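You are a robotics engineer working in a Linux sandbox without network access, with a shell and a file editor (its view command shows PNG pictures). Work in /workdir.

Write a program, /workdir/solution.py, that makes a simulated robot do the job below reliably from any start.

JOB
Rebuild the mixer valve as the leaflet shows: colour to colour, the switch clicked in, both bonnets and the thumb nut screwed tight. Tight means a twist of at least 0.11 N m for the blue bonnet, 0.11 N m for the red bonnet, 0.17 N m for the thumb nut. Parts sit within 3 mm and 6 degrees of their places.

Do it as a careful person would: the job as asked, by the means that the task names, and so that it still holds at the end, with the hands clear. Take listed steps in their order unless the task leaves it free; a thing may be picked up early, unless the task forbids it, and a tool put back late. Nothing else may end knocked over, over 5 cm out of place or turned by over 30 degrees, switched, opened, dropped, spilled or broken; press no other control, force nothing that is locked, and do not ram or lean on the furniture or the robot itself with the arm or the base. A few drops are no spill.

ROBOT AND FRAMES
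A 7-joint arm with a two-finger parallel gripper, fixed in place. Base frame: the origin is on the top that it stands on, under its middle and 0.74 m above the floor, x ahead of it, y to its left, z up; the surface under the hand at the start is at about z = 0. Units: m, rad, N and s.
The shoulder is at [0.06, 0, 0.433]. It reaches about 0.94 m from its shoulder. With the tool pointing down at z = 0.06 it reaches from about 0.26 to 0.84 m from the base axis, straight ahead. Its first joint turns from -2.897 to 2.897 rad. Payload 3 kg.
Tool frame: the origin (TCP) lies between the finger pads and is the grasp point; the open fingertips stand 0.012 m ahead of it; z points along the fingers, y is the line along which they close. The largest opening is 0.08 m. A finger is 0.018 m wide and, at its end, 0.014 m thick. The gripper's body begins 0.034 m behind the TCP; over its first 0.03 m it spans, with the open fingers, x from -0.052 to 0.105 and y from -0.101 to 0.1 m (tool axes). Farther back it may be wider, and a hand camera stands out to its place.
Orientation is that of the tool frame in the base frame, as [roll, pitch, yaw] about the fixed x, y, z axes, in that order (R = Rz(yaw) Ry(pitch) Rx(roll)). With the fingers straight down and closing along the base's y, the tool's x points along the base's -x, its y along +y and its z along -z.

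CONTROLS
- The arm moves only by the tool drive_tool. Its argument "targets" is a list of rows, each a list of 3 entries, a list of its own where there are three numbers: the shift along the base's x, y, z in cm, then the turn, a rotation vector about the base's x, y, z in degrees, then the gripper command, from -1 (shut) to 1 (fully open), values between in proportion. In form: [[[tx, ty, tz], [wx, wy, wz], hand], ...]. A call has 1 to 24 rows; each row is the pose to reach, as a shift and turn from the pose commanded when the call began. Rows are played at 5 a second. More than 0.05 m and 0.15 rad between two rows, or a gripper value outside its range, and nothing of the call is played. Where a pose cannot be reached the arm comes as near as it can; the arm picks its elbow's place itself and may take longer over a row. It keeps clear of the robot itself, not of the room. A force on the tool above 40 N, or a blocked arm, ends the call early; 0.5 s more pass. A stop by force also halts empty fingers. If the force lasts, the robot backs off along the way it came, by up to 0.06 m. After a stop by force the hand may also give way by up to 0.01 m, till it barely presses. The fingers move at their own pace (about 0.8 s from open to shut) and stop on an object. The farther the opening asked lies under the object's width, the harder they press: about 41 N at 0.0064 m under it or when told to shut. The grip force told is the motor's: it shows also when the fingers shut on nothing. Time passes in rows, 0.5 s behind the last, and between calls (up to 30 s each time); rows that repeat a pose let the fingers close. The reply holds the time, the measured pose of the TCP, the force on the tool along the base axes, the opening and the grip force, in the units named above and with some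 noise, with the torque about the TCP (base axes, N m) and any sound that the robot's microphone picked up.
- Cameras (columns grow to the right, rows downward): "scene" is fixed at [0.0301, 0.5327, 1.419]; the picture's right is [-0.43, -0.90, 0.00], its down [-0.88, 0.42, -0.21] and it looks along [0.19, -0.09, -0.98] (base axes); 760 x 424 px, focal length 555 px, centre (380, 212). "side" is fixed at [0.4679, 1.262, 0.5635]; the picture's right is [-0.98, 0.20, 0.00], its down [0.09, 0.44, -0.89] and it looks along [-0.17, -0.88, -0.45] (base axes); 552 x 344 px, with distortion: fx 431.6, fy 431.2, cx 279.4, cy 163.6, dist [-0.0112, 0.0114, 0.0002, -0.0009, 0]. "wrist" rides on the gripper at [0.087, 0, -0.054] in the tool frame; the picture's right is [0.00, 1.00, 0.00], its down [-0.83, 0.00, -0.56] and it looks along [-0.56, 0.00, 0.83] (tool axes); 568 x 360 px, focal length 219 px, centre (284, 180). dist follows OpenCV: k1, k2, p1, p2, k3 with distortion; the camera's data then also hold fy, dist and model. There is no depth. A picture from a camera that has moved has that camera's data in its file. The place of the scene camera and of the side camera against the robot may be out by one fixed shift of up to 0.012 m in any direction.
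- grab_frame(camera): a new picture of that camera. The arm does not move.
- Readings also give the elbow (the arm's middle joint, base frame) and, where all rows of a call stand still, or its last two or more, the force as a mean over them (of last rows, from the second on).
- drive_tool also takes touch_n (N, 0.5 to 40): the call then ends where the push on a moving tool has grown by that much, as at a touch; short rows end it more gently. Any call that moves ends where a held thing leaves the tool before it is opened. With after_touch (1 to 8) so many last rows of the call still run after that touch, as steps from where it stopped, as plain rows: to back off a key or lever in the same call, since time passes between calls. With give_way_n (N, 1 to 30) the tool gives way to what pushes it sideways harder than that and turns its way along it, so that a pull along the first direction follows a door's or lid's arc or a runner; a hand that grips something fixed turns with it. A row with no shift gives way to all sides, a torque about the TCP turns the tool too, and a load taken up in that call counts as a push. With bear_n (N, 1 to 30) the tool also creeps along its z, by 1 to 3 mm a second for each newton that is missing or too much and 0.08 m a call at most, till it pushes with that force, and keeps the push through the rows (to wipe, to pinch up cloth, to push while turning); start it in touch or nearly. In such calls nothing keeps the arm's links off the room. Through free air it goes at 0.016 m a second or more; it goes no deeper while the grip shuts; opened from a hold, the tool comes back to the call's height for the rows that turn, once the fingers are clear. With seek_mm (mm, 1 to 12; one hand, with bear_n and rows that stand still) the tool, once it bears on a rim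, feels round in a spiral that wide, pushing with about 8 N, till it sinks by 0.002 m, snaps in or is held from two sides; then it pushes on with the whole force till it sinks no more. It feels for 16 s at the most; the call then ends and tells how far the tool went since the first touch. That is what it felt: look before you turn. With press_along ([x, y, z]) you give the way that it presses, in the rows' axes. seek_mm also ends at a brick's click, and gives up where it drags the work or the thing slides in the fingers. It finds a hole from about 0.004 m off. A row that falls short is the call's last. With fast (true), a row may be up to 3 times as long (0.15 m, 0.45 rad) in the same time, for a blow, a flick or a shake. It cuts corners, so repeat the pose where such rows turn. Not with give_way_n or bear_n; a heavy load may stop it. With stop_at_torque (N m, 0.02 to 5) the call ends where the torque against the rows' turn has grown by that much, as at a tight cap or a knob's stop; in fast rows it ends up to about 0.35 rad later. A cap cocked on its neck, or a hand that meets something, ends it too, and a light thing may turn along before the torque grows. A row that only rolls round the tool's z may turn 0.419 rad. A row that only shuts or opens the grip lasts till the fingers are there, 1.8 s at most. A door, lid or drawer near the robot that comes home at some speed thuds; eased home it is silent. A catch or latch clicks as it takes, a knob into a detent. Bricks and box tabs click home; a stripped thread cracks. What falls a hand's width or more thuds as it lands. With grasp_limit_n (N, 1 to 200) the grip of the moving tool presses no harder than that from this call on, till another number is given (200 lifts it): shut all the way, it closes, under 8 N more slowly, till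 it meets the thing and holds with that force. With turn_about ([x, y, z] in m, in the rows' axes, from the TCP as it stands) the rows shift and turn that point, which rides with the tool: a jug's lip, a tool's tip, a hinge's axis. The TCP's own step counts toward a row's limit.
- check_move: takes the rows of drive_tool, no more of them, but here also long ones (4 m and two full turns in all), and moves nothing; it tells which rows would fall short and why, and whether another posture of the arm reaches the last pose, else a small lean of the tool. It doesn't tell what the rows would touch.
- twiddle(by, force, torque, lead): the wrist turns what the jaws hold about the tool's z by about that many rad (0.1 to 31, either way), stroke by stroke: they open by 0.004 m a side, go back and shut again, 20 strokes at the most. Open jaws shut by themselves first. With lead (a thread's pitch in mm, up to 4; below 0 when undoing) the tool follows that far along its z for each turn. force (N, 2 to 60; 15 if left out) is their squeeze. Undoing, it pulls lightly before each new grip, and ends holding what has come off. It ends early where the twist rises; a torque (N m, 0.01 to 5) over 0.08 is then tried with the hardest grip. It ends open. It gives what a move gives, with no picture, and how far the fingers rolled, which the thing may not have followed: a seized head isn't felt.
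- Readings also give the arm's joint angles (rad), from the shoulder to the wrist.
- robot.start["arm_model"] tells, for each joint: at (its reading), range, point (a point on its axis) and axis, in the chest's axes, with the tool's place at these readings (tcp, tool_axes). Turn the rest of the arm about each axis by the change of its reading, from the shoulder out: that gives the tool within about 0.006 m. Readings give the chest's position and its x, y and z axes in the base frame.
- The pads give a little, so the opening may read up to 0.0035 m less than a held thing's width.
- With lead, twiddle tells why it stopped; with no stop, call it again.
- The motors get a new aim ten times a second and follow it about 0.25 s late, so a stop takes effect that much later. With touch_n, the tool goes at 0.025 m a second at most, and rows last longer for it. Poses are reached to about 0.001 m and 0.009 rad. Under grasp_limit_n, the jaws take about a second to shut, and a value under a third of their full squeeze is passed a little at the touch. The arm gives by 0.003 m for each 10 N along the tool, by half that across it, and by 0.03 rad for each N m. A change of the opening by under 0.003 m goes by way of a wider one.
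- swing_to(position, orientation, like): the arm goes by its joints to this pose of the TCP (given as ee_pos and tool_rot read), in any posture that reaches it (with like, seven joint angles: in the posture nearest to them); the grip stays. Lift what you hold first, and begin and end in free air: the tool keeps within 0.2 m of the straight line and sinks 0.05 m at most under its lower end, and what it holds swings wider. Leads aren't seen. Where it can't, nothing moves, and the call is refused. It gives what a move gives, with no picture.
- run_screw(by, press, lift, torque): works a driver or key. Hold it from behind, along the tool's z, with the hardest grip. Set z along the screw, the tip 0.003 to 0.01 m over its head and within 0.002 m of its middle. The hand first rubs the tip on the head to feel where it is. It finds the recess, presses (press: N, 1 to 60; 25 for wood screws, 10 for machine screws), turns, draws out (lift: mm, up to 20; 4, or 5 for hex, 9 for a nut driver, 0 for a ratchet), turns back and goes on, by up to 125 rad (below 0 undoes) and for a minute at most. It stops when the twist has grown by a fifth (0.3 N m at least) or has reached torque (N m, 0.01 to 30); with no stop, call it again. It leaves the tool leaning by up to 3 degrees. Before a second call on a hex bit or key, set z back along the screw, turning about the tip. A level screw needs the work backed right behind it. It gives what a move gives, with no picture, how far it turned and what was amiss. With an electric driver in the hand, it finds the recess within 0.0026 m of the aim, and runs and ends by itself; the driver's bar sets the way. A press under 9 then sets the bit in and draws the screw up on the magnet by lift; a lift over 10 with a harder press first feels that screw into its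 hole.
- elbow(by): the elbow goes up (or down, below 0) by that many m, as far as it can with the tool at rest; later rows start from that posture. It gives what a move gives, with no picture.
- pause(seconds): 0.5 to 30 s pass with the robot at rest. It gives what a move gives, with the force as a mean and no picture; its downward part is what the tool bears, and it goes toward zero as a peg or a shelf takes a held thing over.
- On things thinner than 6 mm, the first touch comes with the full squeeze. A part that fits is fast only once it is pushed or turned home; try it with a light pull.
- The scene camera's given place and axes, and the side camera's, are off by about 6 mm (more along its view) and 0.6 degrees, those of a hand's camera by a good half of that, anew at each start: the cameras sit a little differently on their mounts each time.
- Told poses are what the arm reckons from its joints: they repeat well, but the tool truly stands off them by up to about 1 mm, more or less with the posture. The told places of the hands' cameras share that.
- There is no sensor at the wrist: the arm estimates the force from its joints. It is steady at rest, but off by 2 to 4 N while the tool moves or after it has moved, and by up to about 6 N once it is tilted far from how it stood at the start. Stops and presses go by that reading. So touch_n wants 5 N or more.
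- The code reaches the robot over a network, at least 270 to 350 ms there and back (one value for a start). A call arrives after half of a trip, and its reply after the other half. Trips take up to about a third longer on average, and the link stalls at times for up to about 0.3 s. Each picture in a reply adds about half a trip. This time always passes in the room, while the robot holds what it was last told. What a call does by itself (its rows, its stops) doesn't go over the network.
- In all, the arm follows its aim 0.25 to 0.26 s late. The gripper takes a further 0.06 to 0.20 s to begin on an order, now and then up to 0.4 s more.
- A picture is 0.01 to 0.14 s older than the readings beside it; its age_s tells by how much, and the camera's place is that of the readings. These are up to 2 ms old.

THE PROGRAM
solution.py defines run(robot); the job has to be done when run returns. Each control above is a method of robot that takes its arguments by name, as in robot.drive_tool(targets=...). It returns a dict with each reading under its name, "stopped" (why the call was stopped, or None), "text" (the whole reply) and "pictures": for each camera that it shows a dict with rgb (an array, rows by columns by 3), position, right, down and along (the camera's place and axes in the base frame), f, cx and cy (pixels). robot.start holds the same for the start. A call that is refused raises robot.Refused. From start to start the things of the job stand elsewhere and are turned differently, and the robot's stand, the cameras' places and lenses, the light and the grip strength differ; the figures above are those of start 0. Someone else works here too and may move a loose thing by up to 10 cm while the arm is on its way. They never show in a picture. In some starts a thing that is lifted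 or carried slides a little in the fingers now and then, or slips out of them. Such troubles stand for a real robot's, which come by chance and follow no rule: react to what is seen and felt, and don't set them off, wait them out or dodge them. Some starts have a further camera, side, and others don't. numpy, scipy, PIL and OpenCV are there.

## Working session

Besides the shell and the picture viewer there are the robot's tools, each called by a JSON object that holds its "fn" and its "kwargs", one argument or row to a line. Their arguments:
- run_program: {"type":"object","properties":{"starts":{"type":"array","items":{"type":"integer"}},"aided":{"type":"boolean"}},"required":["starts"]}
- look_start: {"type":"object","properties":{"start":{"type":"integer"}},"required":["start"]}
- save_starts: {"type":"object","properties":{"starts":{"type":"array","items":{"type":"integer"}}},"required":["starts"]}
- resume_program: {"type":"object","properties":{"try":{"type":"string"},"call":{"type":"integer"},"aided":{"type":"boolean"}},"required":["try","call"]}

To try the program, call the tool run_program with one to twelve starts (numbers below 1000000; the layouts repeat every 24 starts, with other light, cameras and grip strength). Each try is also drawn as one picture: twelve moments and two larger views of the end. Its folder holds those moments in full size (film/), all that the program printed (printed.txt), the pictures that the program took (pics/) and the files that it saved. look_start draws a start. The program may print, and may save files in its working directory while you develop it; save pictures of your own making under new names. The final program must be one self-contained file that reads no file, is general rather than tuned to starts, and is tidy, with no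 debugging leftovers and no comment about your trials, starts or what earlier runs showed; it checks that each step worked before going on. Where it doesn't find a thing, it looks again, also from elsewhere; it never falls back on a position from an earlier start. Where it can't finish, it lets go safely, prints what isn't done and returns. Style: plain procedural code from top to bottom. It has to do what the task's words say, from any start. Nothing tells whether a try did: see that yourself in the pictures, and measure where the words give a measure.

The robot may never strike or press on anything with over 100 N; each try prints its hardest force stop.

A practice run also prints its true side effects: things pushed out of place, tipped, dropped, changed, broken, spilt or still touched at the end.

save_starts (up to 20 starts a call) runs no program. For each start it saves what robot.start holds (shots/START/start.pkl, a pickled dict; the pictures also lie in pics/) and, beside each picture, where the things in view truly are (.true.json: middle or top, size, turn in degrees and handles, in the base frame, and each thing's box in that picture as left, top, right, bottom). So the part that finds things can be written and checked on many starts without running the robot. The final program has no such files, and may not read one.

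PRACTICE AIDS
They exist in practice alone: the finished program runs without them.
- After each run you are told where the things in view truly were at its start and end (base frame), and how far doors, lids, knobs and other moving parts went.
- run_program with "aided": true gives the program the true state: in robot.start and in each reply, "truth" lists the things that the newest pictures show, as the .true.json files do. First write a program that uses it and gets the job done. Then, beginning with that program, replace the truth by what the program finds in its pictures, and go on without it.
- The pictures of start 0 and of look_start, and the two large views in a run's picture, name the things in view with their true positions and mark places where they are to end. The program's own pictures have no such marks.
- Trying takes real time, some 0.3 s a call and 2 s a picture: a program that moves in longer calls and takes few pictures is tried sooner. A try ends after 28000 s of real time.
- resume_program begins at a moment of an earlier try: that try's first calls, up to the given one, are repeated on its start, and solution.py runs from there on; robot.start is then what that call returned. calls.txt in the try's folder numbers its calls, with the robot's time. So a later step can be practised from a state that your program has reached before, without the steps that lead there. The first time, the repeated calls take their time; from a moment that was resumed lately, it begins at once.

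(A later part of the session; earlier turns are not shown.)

```bash
cd /workdir; cat src/5_survey.py src/6_grasp.py
```

```text
# ---------------------------------------------------------------- finding the parts

def behind_leaflet(points, margin):
    x, y, _ = carry(inverse(W.leaflet.pose), points).T
    return (np.abs(x) < LEAFLET_HALF + margin) & (y > -margin)


def bench_cells(around, half_x, half_y, step):
    """Points of the bench, in a box along the valve's axes, at which a part may stand within reach."""
    grid = np.stack(np.meshgrid(np.arange(-half_x, half_x + 1, step), np.arange(-half_y, half_y + 1, step), [10]), -1)
    cells = carry(pose(*around[:2], 0, yaw_of(W.valve.pose)), grid.reshape(-1, 3))
    taken = behind_leaflet(cells, 13)
    for thing in W.stand[:1] + W.fixtures:
        taken |= distance_to(thing.shape, carry(inverse(thing.pose), cells)) < 7
    return cells[~taken & (span(cells) < 900)]


def worth(view, cells):
    """How well a view shows the cells, from 0 to 1."""
    camera = camera_of(view)
    depth = np.maximum(carry(inverse(camera), cells)[:, 2], 1)
    value = np.clip(view.f / depth * 3 - 1.3, 0, 1) * np.clip(unit(camera[:3, 3] - cells)[:, 2] * 5 - 2.4, 0, 1)
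    value *= in_picture(view, project(view, cells), 18)
    value[value > 0] *= ~out_of_sight(view, cells[value > 0], W.stand + W.fixtures)
    return value


def survey(cells, times=2.0, distances=(280,), most=10):
    """Take pictures that together show each cell well, so many times over."""
    spots = [cells[0]]
    while (gaps := np.linalg.norm(cells[:, None] - spots, axis=2).min(1)).max() > 105:
        spots.append(cells[gaps.argmax()])
    T = np.array([aim(spot, bearing(spot) + np.pi + turn, lean, distance) for spot in spots + [cells.mean(0)] for distance in distances
                  for turn in (-1.6, -0.8, 0, 0.8, 1.6, 2.4, 3.2) for lean in (0.1, 0.55)])
    Q, reached = postures(T)
    T, Q = T[reached], Q[reached]
    free = clearance(T, Q, hand_points(W.opening), all_things()) > 25
    free &= T[:, 2, 3] > 80
    T, Q = T[free], Q[free]
    shown = np.array([worth(SimpleNamespace(**{**vars(W.view), "tool": t, "told": t @ MOUNT}), cells) for t in T])
    wanted, chosen = np.full(len(cells), times), []
    while len(T) and len(chosen) < most:
        gain = np.minimum(shown, wanted) @ (0.3 + (wanted > times - 0.5))
        if gain.max() < 0.006 * len(cells) + 0.1:
            break
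        chosen.append(gain.argmax())
        wanted = np.maximum(wanted - shown[chosen[-1]], 0)
        shown[np.linalg.norm((T @ MOUNT)[:, :3, 3] - (T[chosen[-1]] @ MOUNT)[:3, 3], axis=1) < 70] *= 0.1
    views = []
    while chosen:
        k = chosen.pop(np.abs((Q[chosen] - W.joints) * [2, 2, 1, 1, 1, 1, 1]).sum(1).argmin())
        try:
            travel(T[k], Q[k])
        except NoWay:
            continue
        views.append(look())
    return views


def busy_places(views, cells, most):
    """The places above the bench at which all the pictures show something, the clearest first."""
    levels = np.array([cells * [1, 1, 0] + UP * z for z in (8, 17, 29)])
    total, weights = np.zeros(levels.shape[:2]), np.full(levels.shape[:2], 0.15)
    for view in views:
        busy = np.maximum(np.linalg.norm(view.edges, axis=2), np.maximum(colours(view).red, colours(view).blue) * 0.6)
        busy = cv2.GaussianBlur(busy, (0, 0), 4 * view.f / camera_of(view)[2, 3])
        for k, points in enumerate(levels):
            weight = worth(view, points)
            total[k] += weight * np.log(0.01 + sample(busy, project(view, points)[:, None])[:, 0])
            weights[k] += weight
    score = ((total + 0.15 * np.log(0.01)) / weights).max(0)
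    places = []
    while len(places) < most and score.max() > np.log(0.15):
        near = np.linalg.norm(cells - cells[score.argmax()], axis=1)
        places.append(cells[score.argmax()] * [1, 1, 0])
        score[near < 20] = -9
    return places


def search(views, shape, poses, shifts, things):
    """Of the poses, each moved by each of the shifts, the one whose outline lies best on the pictures' edges."""
    best = (-1.0, poses[0])
    for T in poses:
        total, count = np.zeros(len(shifts)), 8
        for view in views:
            points, normals = seen_edges(view, shape, T, things, 3.0)
            if len(points):
                middle = carry(T, points.mean(0))
                moves = (project(view, middle + shifts) - project(view, middle)).astype(np.float32)
                found = sample(view.edges, project(view, points, T).astype(np.float32) + moves[:, None])
                total += found.reshape(len(shifts), -1) @ np.c_[normals[:, 0] ** 2 - normals[:, 1] ** 2, 2 * normals.prod(1)].ravel()
                count += len(points)
        if total.max() / count > best[0]:
            best = (total.max() / count, shifted(T, shifts[total.argmax()]))
    return best


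def outline_score(views, shape, T):
    """How well a shape's outline lies on the pictures' edges; stretches in front of known things count for less."""
    shares = [sample(view.unknown, project(view, skin(shape, 4), T)[None]).mean() for view in views]
    return search(views, shape, [T], np.zeros((1, 3)), W.fixtures)[0] / (0.35 + 0.65 * np.mean(shares or 1))


def disc_of_shifts(radius, step):
    ticks = np.arange(-int(radius / step), int(radius / step) + 1) * step
    grid = np.stack(np.meshgrid(ticks, ticks, [0]), -1).reshape(-1, 3)
    return grid[np.linalg.norm(grid, axis=1) <= radius]


def pixels_at(view, pixels):
    return sample(view.rgb, np.clip(pixels, 0, np.array(view.rgb.shape[1::-1]) - 1)).reshape(-1, 3) + 4


def rings_round(view, shape, T, inner, outer):
    """Pixels on copies of a shape's outline in a picture, scaled from inner to outer."""
    corners = cv2.convexHull(project(view, skin(shape, 6), T).astype(np.float32))[:, 0]
    return corners.mean(0) + (corners - corners.mean(0)) * np.linspace(inner, outer, 6)[:, None, None]


def tint_of(view, shape, T):
    """A shape's red, blue and brightness against the bench's (logs), how hollow its top looks, and how
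    unlike the bench its surroundings are."""
    inside, around = (pixels_at(view, rings_round(view, shape, T, *scales)) for scales in ((0.1, 0.8), (1.5, 2.2)))
    colour, bench, hollow = np.log(inside.mean(0)), np.log(np.median(around, 0)), 0.0
    if is_round(shape) and stands(T):
        _, _, _, _, top, radius, _ = max(shape, key=lambda solid: solid[4])
        middle, rim = (pixels_at(view, project(view, skin([rod(radius * k, top, top)], 1), T)[None]).mean() for k in (0.2, 0.85))
        hollow = np.log(rim / middle)
    return np.r_[colour[[0, 2]] - colour[1] - W.bench_tint, (colour - bench).mean(), hollow,
                 np.linalg.norm(bench[[0, 2]] - bench[1] - W.bench_tint)]


def doubt(views, name, T):
    """How unlike the named part the pictures look at that pose; under SURE it is taken to be there."""
    _, tint, slack, outline = LOOKS[name]
    shape = shape_of(name)
    off = (np.mean([tint_of(view, shape, T) for view in views], 0) - (*tint, 0.03)) / (*slack, 0.05)
    if not stands(T):  # other faces of it are in the light
        off *= (0.6, 0.6, 0.5, 0, 1)
    return off @ off + (10 * max(1 - outline_score(views, shape, T) / outline, 0)) ** 2


def settle(views, shape, T, reaches=(2.5, 1.5, 1), rise=0.4):
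    """Fit a part that rests on the bench more exactly."""
    def place(x, view=None):
        return pose(*x[:3]) @ T @ motion(np.r_[0, 0, 0, T[2, :3] * x[3] / LEVER])

    x, match = fit(views, shape, place, [3, 3, rise, 10], W.fixtures, reaches)
    return place(x), match


def best_views(views, point, most=4):
    values = np.array([worth(view, (point * [1, 1, 0] + UP * 15)[None])[0] for view in views])
    return [views[k] for k in np.argsort(-values)[:most] if values[k] > 0.1]


def mark_contrast(views, name, T):
    """How much paler (a log) the pictures show a part's pale patch than its dark one."""
    contrasts = []
    for view in views:
        eye, levels = carry(inverse(T), camera_of(view)[:3, 3]), []
        for patch in MARKS.get(name, ()):
            points = skin(patch, 1)
            points = points[~hidden_by(shape_of(name), points, eye) & ~out_of_sight(view, carry(T, points), W.fixtures)]
            if len(points):
                levels.append(np.log(pixels_at(view, project(view, points, T)[None]).mean()))
        contrasts += [levels[0] - levels[1]] if len(levels) == 2 else []
    return sum(contrasts) / (len(contrasts) + 0.5)


def search_near(views, shape, place, rest):
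    """The best score and pose for a shape that rests in a given way near a place."""
    yaws = np.arange(0, 6.2, 0.26) if lies(rest) else [0] if is_round(shape) else np.arange(0, 3.1, 0.26)
    shifts = disc_of_shifts(min(np.abs(carry(rest, skin(shape, 1e4))[:, :2]).max(), 20) + 6, 2)
    return search(views[:3], shape, [pose(*place, yaw) @ rest for yaw in yaws], shifts, [])


def search_fallen(views, name, place):
    """The likeliest pose near a place for a part that may have come to rest on any side."""
    shape = shape_of(name)
    found = [search_near(views, shape, place, rest) for rest in rests_of(shape) if rest[2, 2] > -0.5 or name not in EITHER_END_UP]
    poses = [T for score, T in found if score > 0.75 * max(score for score, _ in found) - 0.01]
    poses = [settle(views, shape, T)[0] for T in poses + [turned_round(shape, T) for T in poses if lies(T)]]
    return max(poses, key=lambda T: outline_score(views, shape, T) + 0.3 * mark_contrast(views, name, T) - 0.04 * lowest_of(shape, T) ** 2)


def blank_out(views, things):
    """Take the fingers and known things out of the pictures' edges, so that no other part is seen in them."""
    for view in views:
        known = np.zeros(view.rgb.shape[:2], np.uint8)
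        for shape, T in [(thing.shape, thing.pose) for thing in things] + [(finger_shape(view.width), view.tool)] * view.on_hand:
            for solid in shape:
                points = carry(T, skin([solid], 10))
                points = points[carry(inverse(camera_of(view)), points)[:, 2] > 20]
                if len(points):
                    cv2.fillConvexPoly(known, cv2.convexHull(project(view, points).round().astype(np.int32)), 1)
        view.unknown = 1 - cv2.dilate(known, np.ones((5, 5), np.uint8)).astype(np.float32)
        view.edges = view.edges * view.unknown[..., None]


def clutter(view, shape, T):
    """The share of a shape's surroundings that a picture shows as neither the bench nor a known thing."""
    ring = rings_round(view, shape, T, 1.3, 2.0)
    logs = np.log(pixels_at(view, ring))
    return np.mean((np.linalg.norm(logs[:, [0, 2]] - logs[:, 1:2] - W.bench_tint, axis=1) > 0.25) * sample(view.unknown, ring).ravel())


def suspicion(views, name, T):
    """Added doubt about a lost part where the fingers found nothing, where such an outline was from the start,
    amid clutter, or not level with the bench."""
    shape = shape_of(name)
    before, now = (outline_score(shown, shape, T) for shown in (best_views(W.first_views, T[:3, 3]), views))
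    return (4 * sum(apart(T, tried) < 35 for tried in W.failed) + (7 * max(before, 0) / max(now, 0.1)) ** 2
            + (np.mean([clutter(view, shape, T) for view in views]) / 0.08) ** 2 + (lowest_of(shape, T) / 0.7) ** 2)


def identify(views, place, names, fallen):
    """Guesses at what stands near a place, or has fallen there: (doubt, part)."""
    near, rough, guesses = best_views(views, place), [], []
    for name in names if near else ():
        T = search_fallen(near, name, place) if fallen else search_near(near, shape_of(name), place, np.eye(4))[1]
        rough.append((doubt(near, name, T), name, T))
    for unlike, name, T in sorted(rough, key=lambda guess: guess[0])[:3]:
        if unlike < 4 * SURE:
            part = make_thing(name, shape_of(name), settle(near, shape_of(name), T)[0])
            if shown := best_views(views, middle_of(part)):
                unlike = doubt(shown, name, part.pose) + 5 * (len(shown) == 1)
                guesses.append((unlike + (suspicion(shown, name, part.pose) if fallen else 0), part))
    return guesses


def touches(thing, point, margin):
    return distance_to(thing.shape, carry(inverse(thing.pose), [point]))[0] < margin


def find_parts(views, cells, wanted, limit=SURE, fallen=False):
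    """Find as many as can be found of the wanted parts (a list of names), and add them to the loose ones."""
    guesses = []
    for place in busy_places(views, cells, 90):
        known = W.loose + [part for unlike, part in guesses if unlike < SURE / 3 and part.name not in SLIGHT]
        if not any(touches(part, place + UP * 13, 7) for part in known):
            guesses += identify(views, place, set(wanted), fallen)
    wanted = list(wanted)
    for unlike, part in sorted(guesses, key=lambda guess: guess[0] + 6 * (guess[1].name in SLIGHT)):
        hull = carry(part.pose, part.hull)
        misplaced = distance_to(VALVE, carry(inverse(W.valve.pose), hull)).min() < -0.5 or behind_leaflet(hull, -6).any()
        if unlike < limit and part.name in wanted and not misplaced and not any(touches(other, middle_of(part), 8) for other in W.loose):
            wanted.remove(part.name)
            part.unlike = unlike
            W.loose.append(part)
    W.guesses = guesses
    return wanted


def open_bench(views, cells):
    """Those of the cells that the pictures show as plain bench, well away from its edges."""
    green, weights = np.zeros(len(cells)), np.full(len(cells), 0.05)
    for view in views:
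        weight = worth(view, cells)
        green += weight * sample(colours(view).green, project(view, cells * [1, 1, 0])[:, None])[:, 0]
        weights += weight
    covered = cells[green / weights < 0.5]
    beyond = covered[(cdist(covered, covered) < 40).sum(1) > 14]
    return cells[(cdist(cells, covered).min(1, initial=99) > 25) & (cdist(cells, beyond).min(1, initial=99) > 90)] * [1, 1, 0]


def find_all_parts(views):
    """Look over the bench for all the parts, again from nearer and farther afield while some are missing."""
    middle, W.loose, W.first_views = carry(W.valve.pose, [0, -70, 0]), [], list(views)
    wanted = [name for name in LOOKS for _ in range(LOOKS[name][0])]
    for half_x, half_y, distance, limit, afresh in ((420, 260, 280, SURE / 2, False), (450, 290, 215, SURE, False),
                                                    (560, 380, 250, SURE, True), (440, 260, 190, 1.7 * SURE, True)):
        if wanted:
            fresh = survey(bench_cells(middle, half_x, half_y, 30), distances=(distance,), most=22 if afresh else 14)
            W.first_views += fresh
            wanted = find_parts(fresh if afresh else W.first_views, bench_cells(middle, half_x, half_y, 4), wanted, limit)
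            dev("survey", len(W.first_views), wanted, max((round(p.unlike, 1), p.name) for p in W.loose))
    if wanted:
        raise DeadEnd(f"not to be seen: {', '.join(wanted)}")
    W.bench = open_bench(W.first_views, bench_cells(middle, 480, 350, 15))
    blank_out(W.first_views, W.loose)


# ---------------------------------------------------------------- choosing grasps

GAP = 5.0  # room beside each open finger on the way down
HOVER = 65.0
LEANS = (-0.54, 0.88)  # how far the hand can lean either way with its fingertips at the bench
STYLES = [(0, 0), (-0.3, 0), (0.3, 0), (-0.7, 0), (0.7, 0), (-0.5, -0.8), (0.5, 0.8)]  # see postures


def rate_poses(poses, ways, points, things, part=None, styles=(0.0, 0.0)):
    """Tool poses that are come to from HOVER along their ways, each with its room and ease, the easiest first.

    A part that is to be taken there must pass between the fingers, and have room to come out.
    """
    poses, ways = np.array(poses), np.array(ways)
    Q, reached = postures(poses, style=styles)
    index, room, slack = np.flatnonzero(reached), np.full(len(poses), 12.0), np.full(len(poses), 0.25)
    for distance in (0, 12, 28, 45, HOVER):
        if not len(index):
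            return []
        T = poses[index]
        T[:, :3, 3] += ways[index] * distance
        Q[index], reached = postures(T, Q[index])
        gaps = clearance(T, Q[index], points, things, 12.0)
        if part is not None:
            lifted = carry(part.pose, part.hull) + ways[index, None] * distance
            gaps = np.minimum(gaps, room_round(lifted, W.stand + things, enough=12.0) + 8 * (distance < 20))
            gaps = np.minimum(gaps, 4 * room_round(clouds(T, points), [part], enough=6.0) - 8)
        room[index] = np.minimum(room[index], gaps + distance / 30)
        slack[index] = np.minimum(slack[index], np.abs(Q[index, :, None] - W.joint_range).min((1, 2)))
        index = index[reached][np.argsort(-room[index[reached]])[:160]]
    ease = (np.minimum(room, 8) + 3 * np.minimum(room - 4, 0) + 12 * slack - 3 * np.arccos(np.clip(-poses[:, 2, 2], -1, 1))
            - 0.4 * np.abs(Q - W.joints).max(1) - 2 * np.abs(Q[:, 2]) - 2 * (np.abs(Q[:, 4]) > 1.8))
    return [SimpleNamespace(index=k, pose=poses[k], way=ways[k], room=room[k], ease=ease[k], joints=Q[k])
            for k in index[np.argsort(-ease[index])]]


def upright_grasps(part):
    """Grasps straight from above, with which a standing part can be fitted."""
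    height, width = HOLDS[kind_of(part.name)]
    yaws = np.arange(24) * np.pi / 12 if is_round(part.shape) else (0, np.pi)
    poses = [part.pose @ hand_pose((x, 0, height), yaw) for yaw in yaws for x in ((-11, 11) if part.name == "tile" else (0,))]
    plans = rate_poses(poses, [UP] * len(poses), hand_points(width + 2 * GAP), all_things(but=part), part)
    for plan in plans:
        plan.width, plan.opening, plan.rest = width, width + 2 * GAP, np.eye(4)
    return [plan for plan in plans if plan.room > 4 and plan.ease > 2]


def footing(part):
    """An upright frame under the middle of a resting part, and the part's size along its axes."""
    hull = carry(part.pose, part.hull)
    along = part.pose[:3, 2 if lies(part.pose) else 0]
    frame = pose(*(hull.min(0) + hull.max(0))[:2] / 2, hull[:, 2].min(), np.arctan2(along[1], along[0]))
    return frame, np.ptp(carry(inverse(frame), hull), axis=0)


def off_the_ground(T, part, up=UP):
    """The tool's pose, raised till the fingertips clear what the part rests on."""
    tips = carry(T, [(-9, 0, 12), (9, 0, 12)])
    return shifted(T, up * max(0, (carry(part.pose, part.hull) @ up).min() + 1.8 - (tips @ up).min()))


def slanted_grip(part, frame, size, by_ends, numbers):
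    """A grip on a part for numbers from -1 to 1: the tool's pose, its way out, and how poor a hold it is."""
    side, lean, roll, skew, along, aside, depth, steep = numbers[:8]
    yaw, reach = np.pi * (side > 0) + np.pi / 2 * by_ends + 0.5 * skew ** 3, 0 if by_ends else size[0] / 2 - 5
    if is_round(part.shape) and not lies(part.pose):
        yaw, reach = side * 4, 0
    level = max(min(size[2], HOLDS[kind_of(part.name)][0] + 2) - 7, 11) if stands(part.pose) else size[2] / 2 - 1
    T = frame @ hand_pose((along * reach, 0, level), yaw, lean) @ motion([0, 0, 0, 0.22 * roll ** 3, 0, 0])
    T = off_the_ground(T @ pose(5 * aside * stands(part.pose), 0, -4 - 4 * depth), part)
    poor = 3 * abs(roll) ** 3 + 3 * abs(skew) ** 3 + 1.5 * aside ** 2 + depth ** 2 + (along * reach / 20) ** 2 + by_ends
    return T, unit(UP * (1 + steep) - T[:3, 2] * (1 - steep)), poor


def slanted_grasps(part):
    """Grasps with which to take a part out of an awkward place, bred from random ones."""
    chance, found = np.random.default_rng(1), []
    frame, size = footing(part)
    width = HOLDS[kind_of(part.name)][1] if stands(part.pose) else size[1]
    kinds = [(False, width, 2 * GAP), (True, size[0], 2 * GAP), (False, width, 4.5 * GAP)]
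    for by_ends, across, more in kinds[:1 if is_round(part.shape) and not lies(part.pose) else 3]:
        numbers = chance.uniform(-1, 1, (2400, 10))
        for spread in (0.3, 0.2, 0.1, 0.05, 0) * bool(across < 60):
            poses, ways, poor = zip(*(slanted_grip(part, frame, size, by_ends, row) for row in numbers))
            plans = rate_poses(poses, ways, hand_points(across + more), all_things(but=part), part, numbers[:, 8:] ** 3)
            for plan in plans:
                plan.width, plan.opening, plan.rest = across, across + more, resting(part.shape, part.pose)
                plan.ease -= poor[plan.index]
            plans = sorted(plans, key=lambda plan: -plan.ease)[:20]
            if not plans:
                break
            found += plans
            best = numbers[[plan.index for plan in plans]]
            numbers = np.vstack([best, np.clip(chance.normal(np.repeat(best, 7, 0), spread), -1, 1)])
        if any(plan.room > 5.5 for plan in found):
            break
    return sorted((plan for plan in found if plan.room > 1.5), key=lambda plan: -plan.ease)


def tipping_grasps(part):
    """Leaning grasps across a fallen part's middle; leaning the other way turns it a quarter turn toward upright."""
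    (frame, size), choices, found = footing(part), [], []
    count = 12 if is_round(part.shape) and not lies(part.pose) else 4
    for k, lean in itertools.product(range(count), LEANS):
        T = frame @ hand_pose((0, 0, size[2] / 2), 2 * np.pi * k / count, lean) @ pose(0, 0, -9)
        turn = motion([0, 0, 0, *T[:3, 1] * -np.sign(lean) * np.pi / 2])
        if (width := size[1 - k % 2]) < 60:
            choices.append((off_the_ground(off_the_ground(T, part), part, turn[2, :3]), resting(part.shape, turn @ part.pose), width))
    for T, rest, width in choices:
        if rest[2, 2] > max(other[2, 2] for _, other, _ in choices) - 0.5:
            poses, ways = [T] * len(STYLES), [unit(UP - 2 * T[:3, 2])] * len(STYLES)
            for plan in rate_poses(poses, ways, hand_points(width + 2 * GAP), all_things(but=part), part, STYLES)[:1]:
                plan.width, plan.opening, plan.rest = width, width + 2 * GAP, rest
                found.append(plan)
    return sorted((plan for plan in found if plan.room > 3), key=lambda plan: -plan.ease)


def useful_grasps(part):
    """Grasps with which a part can be fitted, or stood up if it has fallen."""
    if stands(part.pose):
        return upright_grasps(part)
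    if part.name in EITHER_END_UP and not tipping_grasps(part):
        part.pose = turned_round(part.shape, part.pose)
    return tipping_grasps(part)


def any_grasps(part):
    return useful_grasps(part) or slanted_grasps(part)
```

```bash
cd /workdir; cat src/7_take.py src/8_fit.py src/9_run.py dev/final.py dev/b1.py
```

```text
# ---------------------------------------------------------------- taking and putting down

def without(things, thing):
    return [other for other in things if other is not thing]


def still_there(part, view):
    """Fit a loose part anew near where it was last seen; False if the picture doesn't show it there."""
    _, T = search([view], part.shape, [part.pose], disc_of_shifts(5, 1), all_things(but=part))
    T, match = settle([view], part.shape, T, rise=0.1)
    unlike = doubt([view], part.name, T)
    dev("  there", part.name, (T - part.pose)[:3, 3].round(2), "match %.2f doubt %.1f" % (match, unlike))
    if unlike > 3 * SURE:
        return False
    part.pose = T
    return True


def squared(part, grip):
    """A part's pose in the tool's frame after the flat pads have shut on it."""
    closing = grip[1, :3]
    keep = (1, 1, 0) if is_round(part.shape) and abs(closing[2]) < 0.7 else np.abs(closing) == np.abs(closing).max()
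    grip = motion(np.r_[0, 0, 0, np.cross(grip[:3, :3] @ unit(closing * keep), [0, 1, 0])]) @ grip
    return pose(0, -carry(grip, [0, 0, height_of(part.shape) / 2])[1]) @ grip


def measure_in_hand(view, spread):
    """Fit the held part's pose in the fingers, within the spread of shifts along the tool's axes."""
    def place(x, view):
        return view.tool @ nudge(x, range(3)) @ W.grip

    x, match = fit([view], W.held.shape, place, spread, all_things(), (2.5, 1.5, 1, 1), 0.7)
    W.grip = nudge(x, range(3)) @ W.grip
    dev("  in hand", x, "match %.2f" % match, "foot", W.grip[:3, 3], "axis", W.grip[:2, 2] * 100)


def lose(part, why):
    W.loose = without(W.loose, part)
    W.lost.append(part)
    raise Trouble(f"the {part.name} {why}")


def approach(plans):
    """Go over a part by the first of the plans that is unlike those that failed, and give that plan."""
    def failures(plan):
        return sum(apart(plan.pose, T) < 10 and np.linalg.norm(turn_between(plan.pose, T)) < 0.4 for T in W.failed)

    for _ in range(4):
        plan = min(plans, key=failures)
        W.failed.append(plan.pose)
        set_fingers(plan.opening)
        try:
            travel(shifted(plan.pose, plan.way * HOVER), plan.joints)
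            return plan
        except NoWay as refusal:
            last = refusal
    raise last


def take(part, plans):
    """Shut the fingers on a loose part."""
    plan = approach(plans)
    grip, above = inverse(part.pose) @ plan.pose, look()
    if not still_there(part, above):
        lose(part, "is no longer where it was")
    goal, W.way_out = part.pose @ grip, plan.way * HOVER
    if move(shifted(goal, plan.way * 25), 15, touch_n=12) or move(goal, 5, touch_n=10):
        lose(part, "is not free for the fingers")
    part.pose, match = settle([above, look()], part.shape, part.pose, (1.5, 1, 1), 0.15)
    dev("  between", (inverse(W.tool) @ part.pose @ grip)[:3, 3].round(2), "z %.2f match %.2f" % (part.pose[2, 3], match))
    set_fingers(0)
    dev("  shut", W.width, W.reply["grip_force"], W.force)
    if not (plan.width - 4 if stands(part.pose) else 3) < W.width < plan.width + 2:
        set_fingers(plan.opening)
        lose(part, "was not between the fingers")
    view = look()
    W.held, W.grip, W.rest = part, squared(part, inverse(view.tool) @ part.pose), plan.rest
    W.taken_at = W.reply["time_s"]  # DEV
    W.loose = without(W.loose, part)
    W.failed.pop()
    measure_in_hand(view, (0.7, 1, 0.1))


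def let_go(room=3.0):
    part, W.held = W.held, None
    part.pose = W.tool @ W.grip
    set_fingers(W.width + 1 + 2 * room)
    return part


def free_spots(blocked):
    """Places on the open bench within easy reach and well away from a blocked part, the best first."""
    spots = W.bench[(span(W.bench) > 370) & (span(W.bench) < 680)]
    room = np.minimum(room_round(spots[:, None] + UP * 10, W.loose, enough=60.0) + 45,
                      room_round(spots[:, None] + UP * [[30], [60], [90]], W.stand + W.fixtures, enough=105.0))
    room += room_round(spots[:, None], [blocked] if blocked else [], enough=150.0)
    detour = np.linalg.norm(spots - W.tool[:3, 3], axis=1) + 2 * np.abs(span(spots) - 520)
    return spots[np.argsort(detour / 15 - room)]


def landing_pose():
    """The tool's pose that rests the held part over the origin, short by the few degrees that the hand can't lean."""
    level = W.rest @ inverse(W.grip)
    for short in np.arange(0, 0.21, 0.03):
        T = motion([0, 0, 0, *level[:3, 1] * -np.sign(level[2, 0]) * short]) @ level
        T = shifted(T, -UP * carry(T @ W.grip, W.held.hull)[:, 2].min())
        if carry(T, skin(PALM, 1e4))[:, 2].min() > 3:
            break
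    return T


def plan_putting_down(blocked):
    """Where and how to put the held part down so that it can be taken up well: the hand's plan and the part's pose."""
    part, landing = W.held, landing_pose()
    for spot in free_spots(blocked)[:120:4]:
        places = np.array([pose(*spot[:2], 0.0, yaw) for yaw in np.arange(16) * np.pi / 8])
        poses = places @ landing
        for plan in rate_poses(poses, unit(3 * UP - poses[:, :3, 2]), hand_points(W.width + 12), all_things())[:5]:
            W.held, part.pose = None, places[plan.index] @ W.rest
            good = plan.room > 3 and useful_grasps(part)
            W.held = part
            if good:
                return plan, part.pose
    raise Trouble(f"there is no free spot for the {part.name}")


def put_down(blocked=None, sure=True):
    """Put the held part on a free spot of the bench, by touch; unless it is sure to rest as planned, it counts as lost."""
    plan, T = plan_putting_down(blocked)
    hover, bench = shifted(plan.pose, plan.way * HOVER * 0.6), W.bench
    W.bench = bench[np.linalg.norm(bench - T[:3, 3], axis=1) > 60]  # should the way there fail, the next try goes elsewhere
    carry_to(hover, postures([hover], plan.joints)[0][0])
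    W.bench = bench
    stopped = move(shifted(plan.pose, UP * 14), 15, touch_n=15) or move(shifted(plan.pose, -UP * 1.5), 2, touch_n=10)
    dev("  down", bool(stopped), (W.tool - plan.pose)[:3, 3].round(2), W.force)
    part = let_go(GAP)
    part.pose = T
    (W.loose if sure else W.lost).append(part)
    move(shifted(W.tool, plan.way * HOVER), 15)


def find_again(around):
    """Look for the lost parts near a point, then farther afield; also for neighbours that they may have knocked."""
    for half, distance, times, limit in ((120, 200, 3, SURE / 2), (250, 230, 2, SURE), (600, 260, 2, SURE), (220, 180, 3, 1.7 * SURE)):
        views = survey(bench_cells(around, half, half, 25), times, (distance,), 16)
        knocked = [part for part in W.loose if len(shown := best_views(views, part.pose[:3, 3])) > 1
                   and doubt(shown, part.name, part.pose) > 2 * SURE]
        W.loose = [part for part in W.loose if not any(part is other for other in knocked)]
        W.lost, count = W.lost + knocked, len(W.loose)
        blank_out(views, [W.valve] + W.fitted + W.loose)
        missing = find_parts(views, bench_cells(around, half, half, 4), [part.name for part in W.lost], limit, fallen=True)
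        dev("  found", [(p.name, p.pose[:3, 3], p.pose[:3, 2], round(p.unlike, 1)) for p in W.loose[count:]], "knocked", [p.name for p in knocked], "missing", missing, [(round(u, 1), p.name, p.pose[:3, 3].round(), p.pose[:3, 2]) for u, p in sorted(W.guesses, key=lambda g: g[0])[:4]])
        sought, W.lost = W.lost, []
        for part in reversed(sought):
            if part.name in missing:
                missing.remove(part.name)
                (W.loose if any(part is other for other in knocked) else W.lost).append(part)
        if not W.lost:
            return
    raise DeadEnd(f"the {W.lost[0].name} is not to be found")


def in_the_way(part):
    """The loose parts that keep the hand from a part, the worst first."""
    loose, W.loose = W.loose, []
    plans = any_grasps(part)
    W.loose = loose
    if not plans:
        return []
    hand = np.vstack([carry(shifted(plans[0].pose, plans[0].way * k), hand_points(plans[0].opening)) for k in (0, 20, 40)])
    rooms = [(room_round(hand[None], [other])[0], other) for other in without(loose, part)]
    return [other for room, other in sorted(rooms, key=lambda pair: pair[0]) if room < 30]


def restage(part):
    """Stand a part up or put it in a better place, or else move a neighbour that is in the way."""
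    other, plans = part, any_grasps(part)
    for neighbour in [] if plans else in_the_way(part):
        if plans := any_grasps(neighbour):
            other = neighbour
            break
    if not plans:
        raise Trouble(f"the {part.name} can't be reached")
    dev("restage", other.name, [(round(p.room, 1), round(p.ease, 1), p.joints.round(2), p.pose[:3, 2].round(2), p.rest[:3, 2]) for p in plans[:1]])
    standing = stands(other.pose)
    take(other, plans)
    put_down(None if other is part else part, standing)
    if W.lost:
        find_again(other.pose[:3, 3])


def fetch(name):
    """End with such a part held for fitting, after standing it up or in a better place if need be."""
    for _ in range(8):
        parts = sorted((part for part in W.loose if part.name == name), key=lambda part: abs(span(part.pose[:3, 3]) - 500))
        if not parts:
            raise DeadEnd(f"no {name} is to be seen")
        for part in parts:
            if stands(part.pose) and (plans := upright_grasps(part)):
                return take(part, plans)
        restage(parts[0])
    raise Trouble(f"the {name} can't be taken")


# ---------------------------------------------------------------- fitting

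def step_for(name, at, enter, end, rest=None, pitch=0.0, torque=0.0):
    """A part, its place on the valve, the heights of its foot as it enters, as it ends and as it is first let go,
    and its thread's pitch and the twist that makes it tight."""
    return SimpleNamespace(name=name, at=at, enter=enter, end=end, rest=end if rest is None else rest, pitch=pitch, torque=torque)


STEPS = ([step_for("switch", SWITCH_SOCKET, 7, 0)]
         + [step_for("sleeve", at, 10.6, 0) for at in NECK.values()]
         + [step_for("piston", at, 30, 0, 22) for at in NECK.values()]
         + [step_for("spring", at, 30, 18, 21) for at in NECK.values()]
         + [step_for(f"{colour} bonnet", at, 36, 3, 10, 2.0, 0.11) for colour, at in NECK.items()]
         + [step_for("core", at, 8, 0) for at in RING.values()]
         + [step_for("tube", at, 30, 8) for at in RING.values()]
         + [step_for(f"{colour} coil", at, 46, 8) for colour, at in RING.items()]
         + [step_for("yoke", (0, 0), 44, 28), step_for("nut", (0, 0), 54, 45, 52, 1.25, 0.17), step_for("tile", TILE_SOCKET, 8, 0)])


def seats_of(step):
    """The poses in the valve's frame that a part may end in."""
    yaws = np.arange(12) * np.pi / 6 if is_round(shape_of(step.name)) else np.array([0, np.pi]) + np.pi / 2 * (step.name == "switch")
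    return [pose(*step.at, step.end, yaw) for yaw in yaws]


def valve_from_here(view, more=()):
    """The valve's pose as this picture shows it, which takes out the arm's error in this posture."""
    def place(x, view=None):
        return W.valve.pose @ nudge(x, (0, 1, 2, 5))

    screens = W.fitted + list(more) + ([make_thing("held", W.held.shape, view.tool @ W.grip)] if W.held else [])
    x, match = fit([view], VALVE_MARKS + VALVE_BLOCK, place, [1, 1, 0.1, 0.3], screens, (3, 2, 1.3, 1), 1.0, VALVE_STUD)
    dev("  valve", x.round(2), "match %.2f" % match)
    return place(x)


def bring_over(step):
    """Carry the held part over its place; gives the pose in the valve's frame that it is to end in."""
    part, seats = W.held, seats_of(step)
    poses = [shifted(W.valve.pose @ seat @ inverse(W.grip), UP * (step.rest - step.end)) for seat in seats]
    W.held = None
    plans = rate_poses(poses, [UP] * len(poses), hand_points(W.width + 7), all_things())
    W.held = part
    if step.torque:  # the wrist should have room to start the thread before the fingers first open
        plans.sort(key=lambda plan: 2.5 * (plan.joints[6] > -0.7) - plan.ease)
    dev("  plans", [(p.index, round(p.room, 1), round(p.ease, 1)) for p in plans[:4]])
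    if not plans:
        raise Trouble(f"the arm can't hold the {part.name} over its place")
    hover = shifted(plans[0].pose, UP * (step.enter - step.rest + 16))
    carry_to(hover, postures([hover], plans[0].joints)[0][0])
    return seats[plans[0].index]


def lower(step, seat):
    """Line the held part up by sight and let it down by touch; tells whether it went in."""
    view = look()
    measure_in_hand(view, (0.1, 0.3, 0.7))
    home = shifted(valve_from_here(view) @ seat @ inverse(W.grip), -UP * step.end)
    lowest = step.rest - 6
    if step.rest > step.end and not step.torque:  # the part is let fall into the sleeve, and the fingers stay above that
        lowest = max(lowest, step.enter + 13 - W.grip[2, 3])
    if step.name == "switch":  # a stop by force can pull it out of its catch again
        lowest = 2.5
    W.way_out = UP * HOVER
    move(shifted(home, UP * (step.enter + 4)), 6, touch_n=12)
    for feel in (True, True, False):
        stopped = move(shifted(home, UP * lowest), 1.5, touch_n=10)
        dev("  lower", step.name, bool(stopped), W.tool[:3, :3].T @ (W.tool - home)[:3, 3] * [1, 1, -1], W.force)
        if feel and (W.tool - home)[2, 3] > max(step.rest, lowest) + 3:
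            move(W.aim, rest=3, bear_n=8, seek_mm=4)
            dev("  seek", W.tool[:3, :3].T @ (W.tool - home)[:3, 3] * [1, 1, -1], W.force, W.reply["stopped"])
            home[:2, 3] = W.tool[:2, 3]
        if step.torque and (W.tool - home)[2, 3] < step.rest - 3.5:  # its thread is not where it should be
            break
        if (W.tool - home)[2, 3] <= max(step.rest, lowest) + 3:
            return True
    move(shifted(home, UP * (step.enter + 16)), 6)
    return False


def click_in():
    """Push the switch on till its catch is heard to take."""
    start = W.aim
    for depth in np.arange(2, 12, 1.0):
        if not W.clicked:
            move(shifted(start, -UP * depth), 1, rest=1)
    dev("  click", W.clicked, (W.aim - start)[2, 3], W.force)
    if not W.clicked:
        raise Trouble("the switch did not click in")


def twist_rises(torque):
    """Turn the screwed part on with the full grip; tells whether the twist rose by that torque."""
    start, opening = W.aim, W.opening
    set_fingers(0)
    grip = W.reply["grip_force"]  # DEV
    stopped = move(start @ pose(yaw=0.6), stop_at_torque=torque)
    dev("  twist %.2f" % torque, "torque" in str(stopped), "at %.2f" % np.linalg.norm(turn_between(start, W.tool)), "grip", grip)
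    set_fingers(opening)
    move(start)
    return "torque" in str(stopped)


def screw_tight(step):
    """Turn the held part down its thread; tells whether it has been felt twice to be tight."""
    touched = W.tool
    note(W.robot.pause(seconds=0.8))
    dev("  eased", (W.tool - touched)[:3, 3], W.force)
    move(touched, 1.5, rest=1)  # the hand eases off after a touch, which lifts the part from its thread
    dev("  back", (W.tool - touched)[:3, 3], W.force)
    part, W.held = W.held, None
    part.pose, width = W.tool @ W.grip, W.width
    top, turned, whole = W.tool[2, 3], 0.0, (step.rest - step.end) / step.pitch * 2 * np.pi
    for turn in [2.5] + [10] * 7:
        stopped = note(W.robot.twiddle(by=turn, force=15, torque=step.torque + 0.04, lead=step.pitch))
        turned += abs(W.reply["fingers rolled"])
        gone = "nothing" in str(stopped) or W.width < width - 5
        set_fingers(HOLDS[kind_of(step.name)][1] + 14)
        if gone:
            lose(part, "came off its thread")
        look()
        dev("  twiddle", str(stopped)[:12], W.tool[:2, 3] - part.pose[:2, 3], "down %.2f" % (top - W.tool[2, 3]), "turned %.1f" % turned, "q7 %.2f" % W.joints[6])
        height = top - min(turned, 0.75 * whole) * step.pitch / 2 / np.pi
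        yaw = yaw_of(W.tool) + np.clip(W.joints[6] + 0.5, -2.5, 2.5)  # leaves the wrist room both ways
        move(hand_pose((*part.pose[:2, 3], height), yaw))
        if stopped or turned > whole:
            if ("torque" in str(stopped)) + sum(twist_rises(step.torque + more) for more in (0.14, 0.08, 0.04)) > 1:
                return True
    return False


def shows_seated(view, step, seat):
    """Whether a picture shows the step's part upright and right down in its place."""
    shape = shape_of(step.name)
    T = valve_from_here(view, [make_thing("part", shape, W.valve.pose @ seat)]) @ seat
    x, match = fit([view], shape, lambda x, _: T @ nudge(x, range(6)), [0.5, 0.5, 2, 3, 3, 1], all_things(), (3, 2, 1.3, 1), 0.7)
    dev("  seat", step.name, x.round(2), "match %.2f" % match)
    return match > 0.45 and x[2] < 4 and np.hypot(*x[3:5]) < 15


def is_seated(step, seat):
    """Look at a part that was let go: from where the hand is, then from straight above and from the side."""
    if shows_seated(look(), step, seat):
        return True
    move(shifted(W.tool, UP * 30), 15)
    top, yaw = carry(W.valve.pose @ seat, [0, 0, 20]), yaw_of(W.tool)
    return any(shows_seated(look_from([aim(top, yaw + turn + more, 0, 175, ray) for more in (0, 0.8, -0.8, 1.6, -1.6)]), step, seat)
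               for turn, ray in ((0, (0, -0.66)), (1.5, (0, -0.1))))


def fit_part(step):
    fetch(step.name)
    part, seat = W.held, bring_over(step)
    if not any(lower(step, seat) for _ in range(2)):
        raise Trouble(f"the {step.name} does not go in")
    if step.name == "switch":
        click_in()
    if not step.torque:
        let_go()
    elif not screw_tight(step):
        raise DeadEnd(f"the {step.name} does not screw tight")
    part.pose = W.valve.pose @ seat
    move(shifted(W.tool, UP * 35), 12)
    if not is_seated(step, seat):
        lose(part, "did not stay in its place")
    W.fitted.append(part)
    move(shifted(W.tool, UP * 30), 15)


# ---------------------------------------------------------------- the job

def begin(robot):
    W.robot, W.mount_error, W.bias, W.opening, W.held, W.clicked = robot, np.eye(4), np.zeros(3), 80.0, None, False
    W.stand = [make_thing("plate", PLATE, np.eye(4), 2), make_thing("column", COLUMN, np.eye(4), 2)]
    W.fixtures, W.fitted, W.loose, W.lost, W.failed = [], [], [], [], []
    W.way_out = np.zeros(3)
    learn_arm(robot.start)
    note(robot.start)


def back_off():
    """Put down what the hand still holds, or else open it and lift it clear."""
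    if W.held is not None:
        return put_down(sure=False)
    for _ in range(2):
        set_fingers(max(W.opening, 12))
    move(shifted(W.tool, unit(2 * UP - W.tool[:3, 2]) * 50), 12, touch_n=15)


def persist(action, *arguments):
    """Try something again and again, each time after clearing up what went wrong."""
    for attempt in range(6):
        try:
            if attempt:
                back_off()
            if W.lost:
                find_again(W.lost[0].pose[:3, 3])
            return action(*arguments)
        except (Trouble, W.robot.Refused) as trouble:
            print("Trouble:", trouble)
            dev("TROUBLE", trouble)
    raise DeadEnd("one step went wrong again and again")


def clear_round_valve():
    """Move those parts away from the valve that would be out of reach once it is built up."""
    finished = [make_thing(step.name, shape_of(step.name), W.valve.pose @ seats_of(step)[0]) for step in STEPS]
    for part in [part for part in W.loose if touches(W.valve, part.pose[:3, 3] + UP * DECK, 115)]:
        loose, W.loose, W.fitted = W.loose, [], finished
        boxed_in = not useful_grasps(part)
        W.loose, W.fitted = loose, []
        if boxed_in and part.name != "switch" and (plans := any_grasps(part)):
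            dev("clear", part.name)
            take(part, plans)
            put_down()


def leave():
    """Let go of whatever is held where it can't fall, and lift the hand clear."""
    try:
        back_off()
    except (Trouble, W.robot.Refused):
        if W.held is not None:
            move(shifted(W.tool, -UP * W.tool[2, 3]), 4, touch_n=10)
            let_go()
        move(shifted(W.tool, UP * 80), 12, touch_n=15)


def run(robot):
    begin(robot)
    try:
        persist(find_all_parts, persist(measure_valve))
        persist(clear_round_valve)
        for step in STEPS:
            persist(fit_part, step)
    except DeadEnd as reason:
        print("Stopped:", reason)
    leave()
    undone = [step.name for step in STEPS[len(W.fitted):]] + ["the switch's click"] * (not W.clicked)
    print("Not done: " + ", ".join(undone) if undone else "The valve is rebuilt.")
def run(robot):
    import sys,traceback; sys.path.insert(0,'/workdir/tools')
    from devlib import Rec,checkpoint,resume,truth_of,show_truth
    robot=Rec(robot); more=resume(W,robot)
    try:
        if more is None:
            begin(robot); persist(find_all_parts, persist(measure_valve)); checkpoint(W,'s',step=-1); more={'step':-1}
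        if more['step']<0: persist(clear_round_valve)
        for k in range(max(more['step'],0),18):
            checkpoint(W,str(k),step=k); dev('== STEP',k,STEPS[k].name)
            persist(fit_part,STEPS[k]); show_truth(W,dev,STEPS[k].name)
        leave(); dev('END',W.clicked); print('done',W.clicked)
    except DeadEnd as e:
        dev('DEAD END',e); print('dead end',e); checkpoint(W,'x',step=-2); leave()
    except Exception:
        dev(traceback.format_exc()); print(traceback.format_exc()[-300:]); checkpoint(W,'x',step=-2)
```

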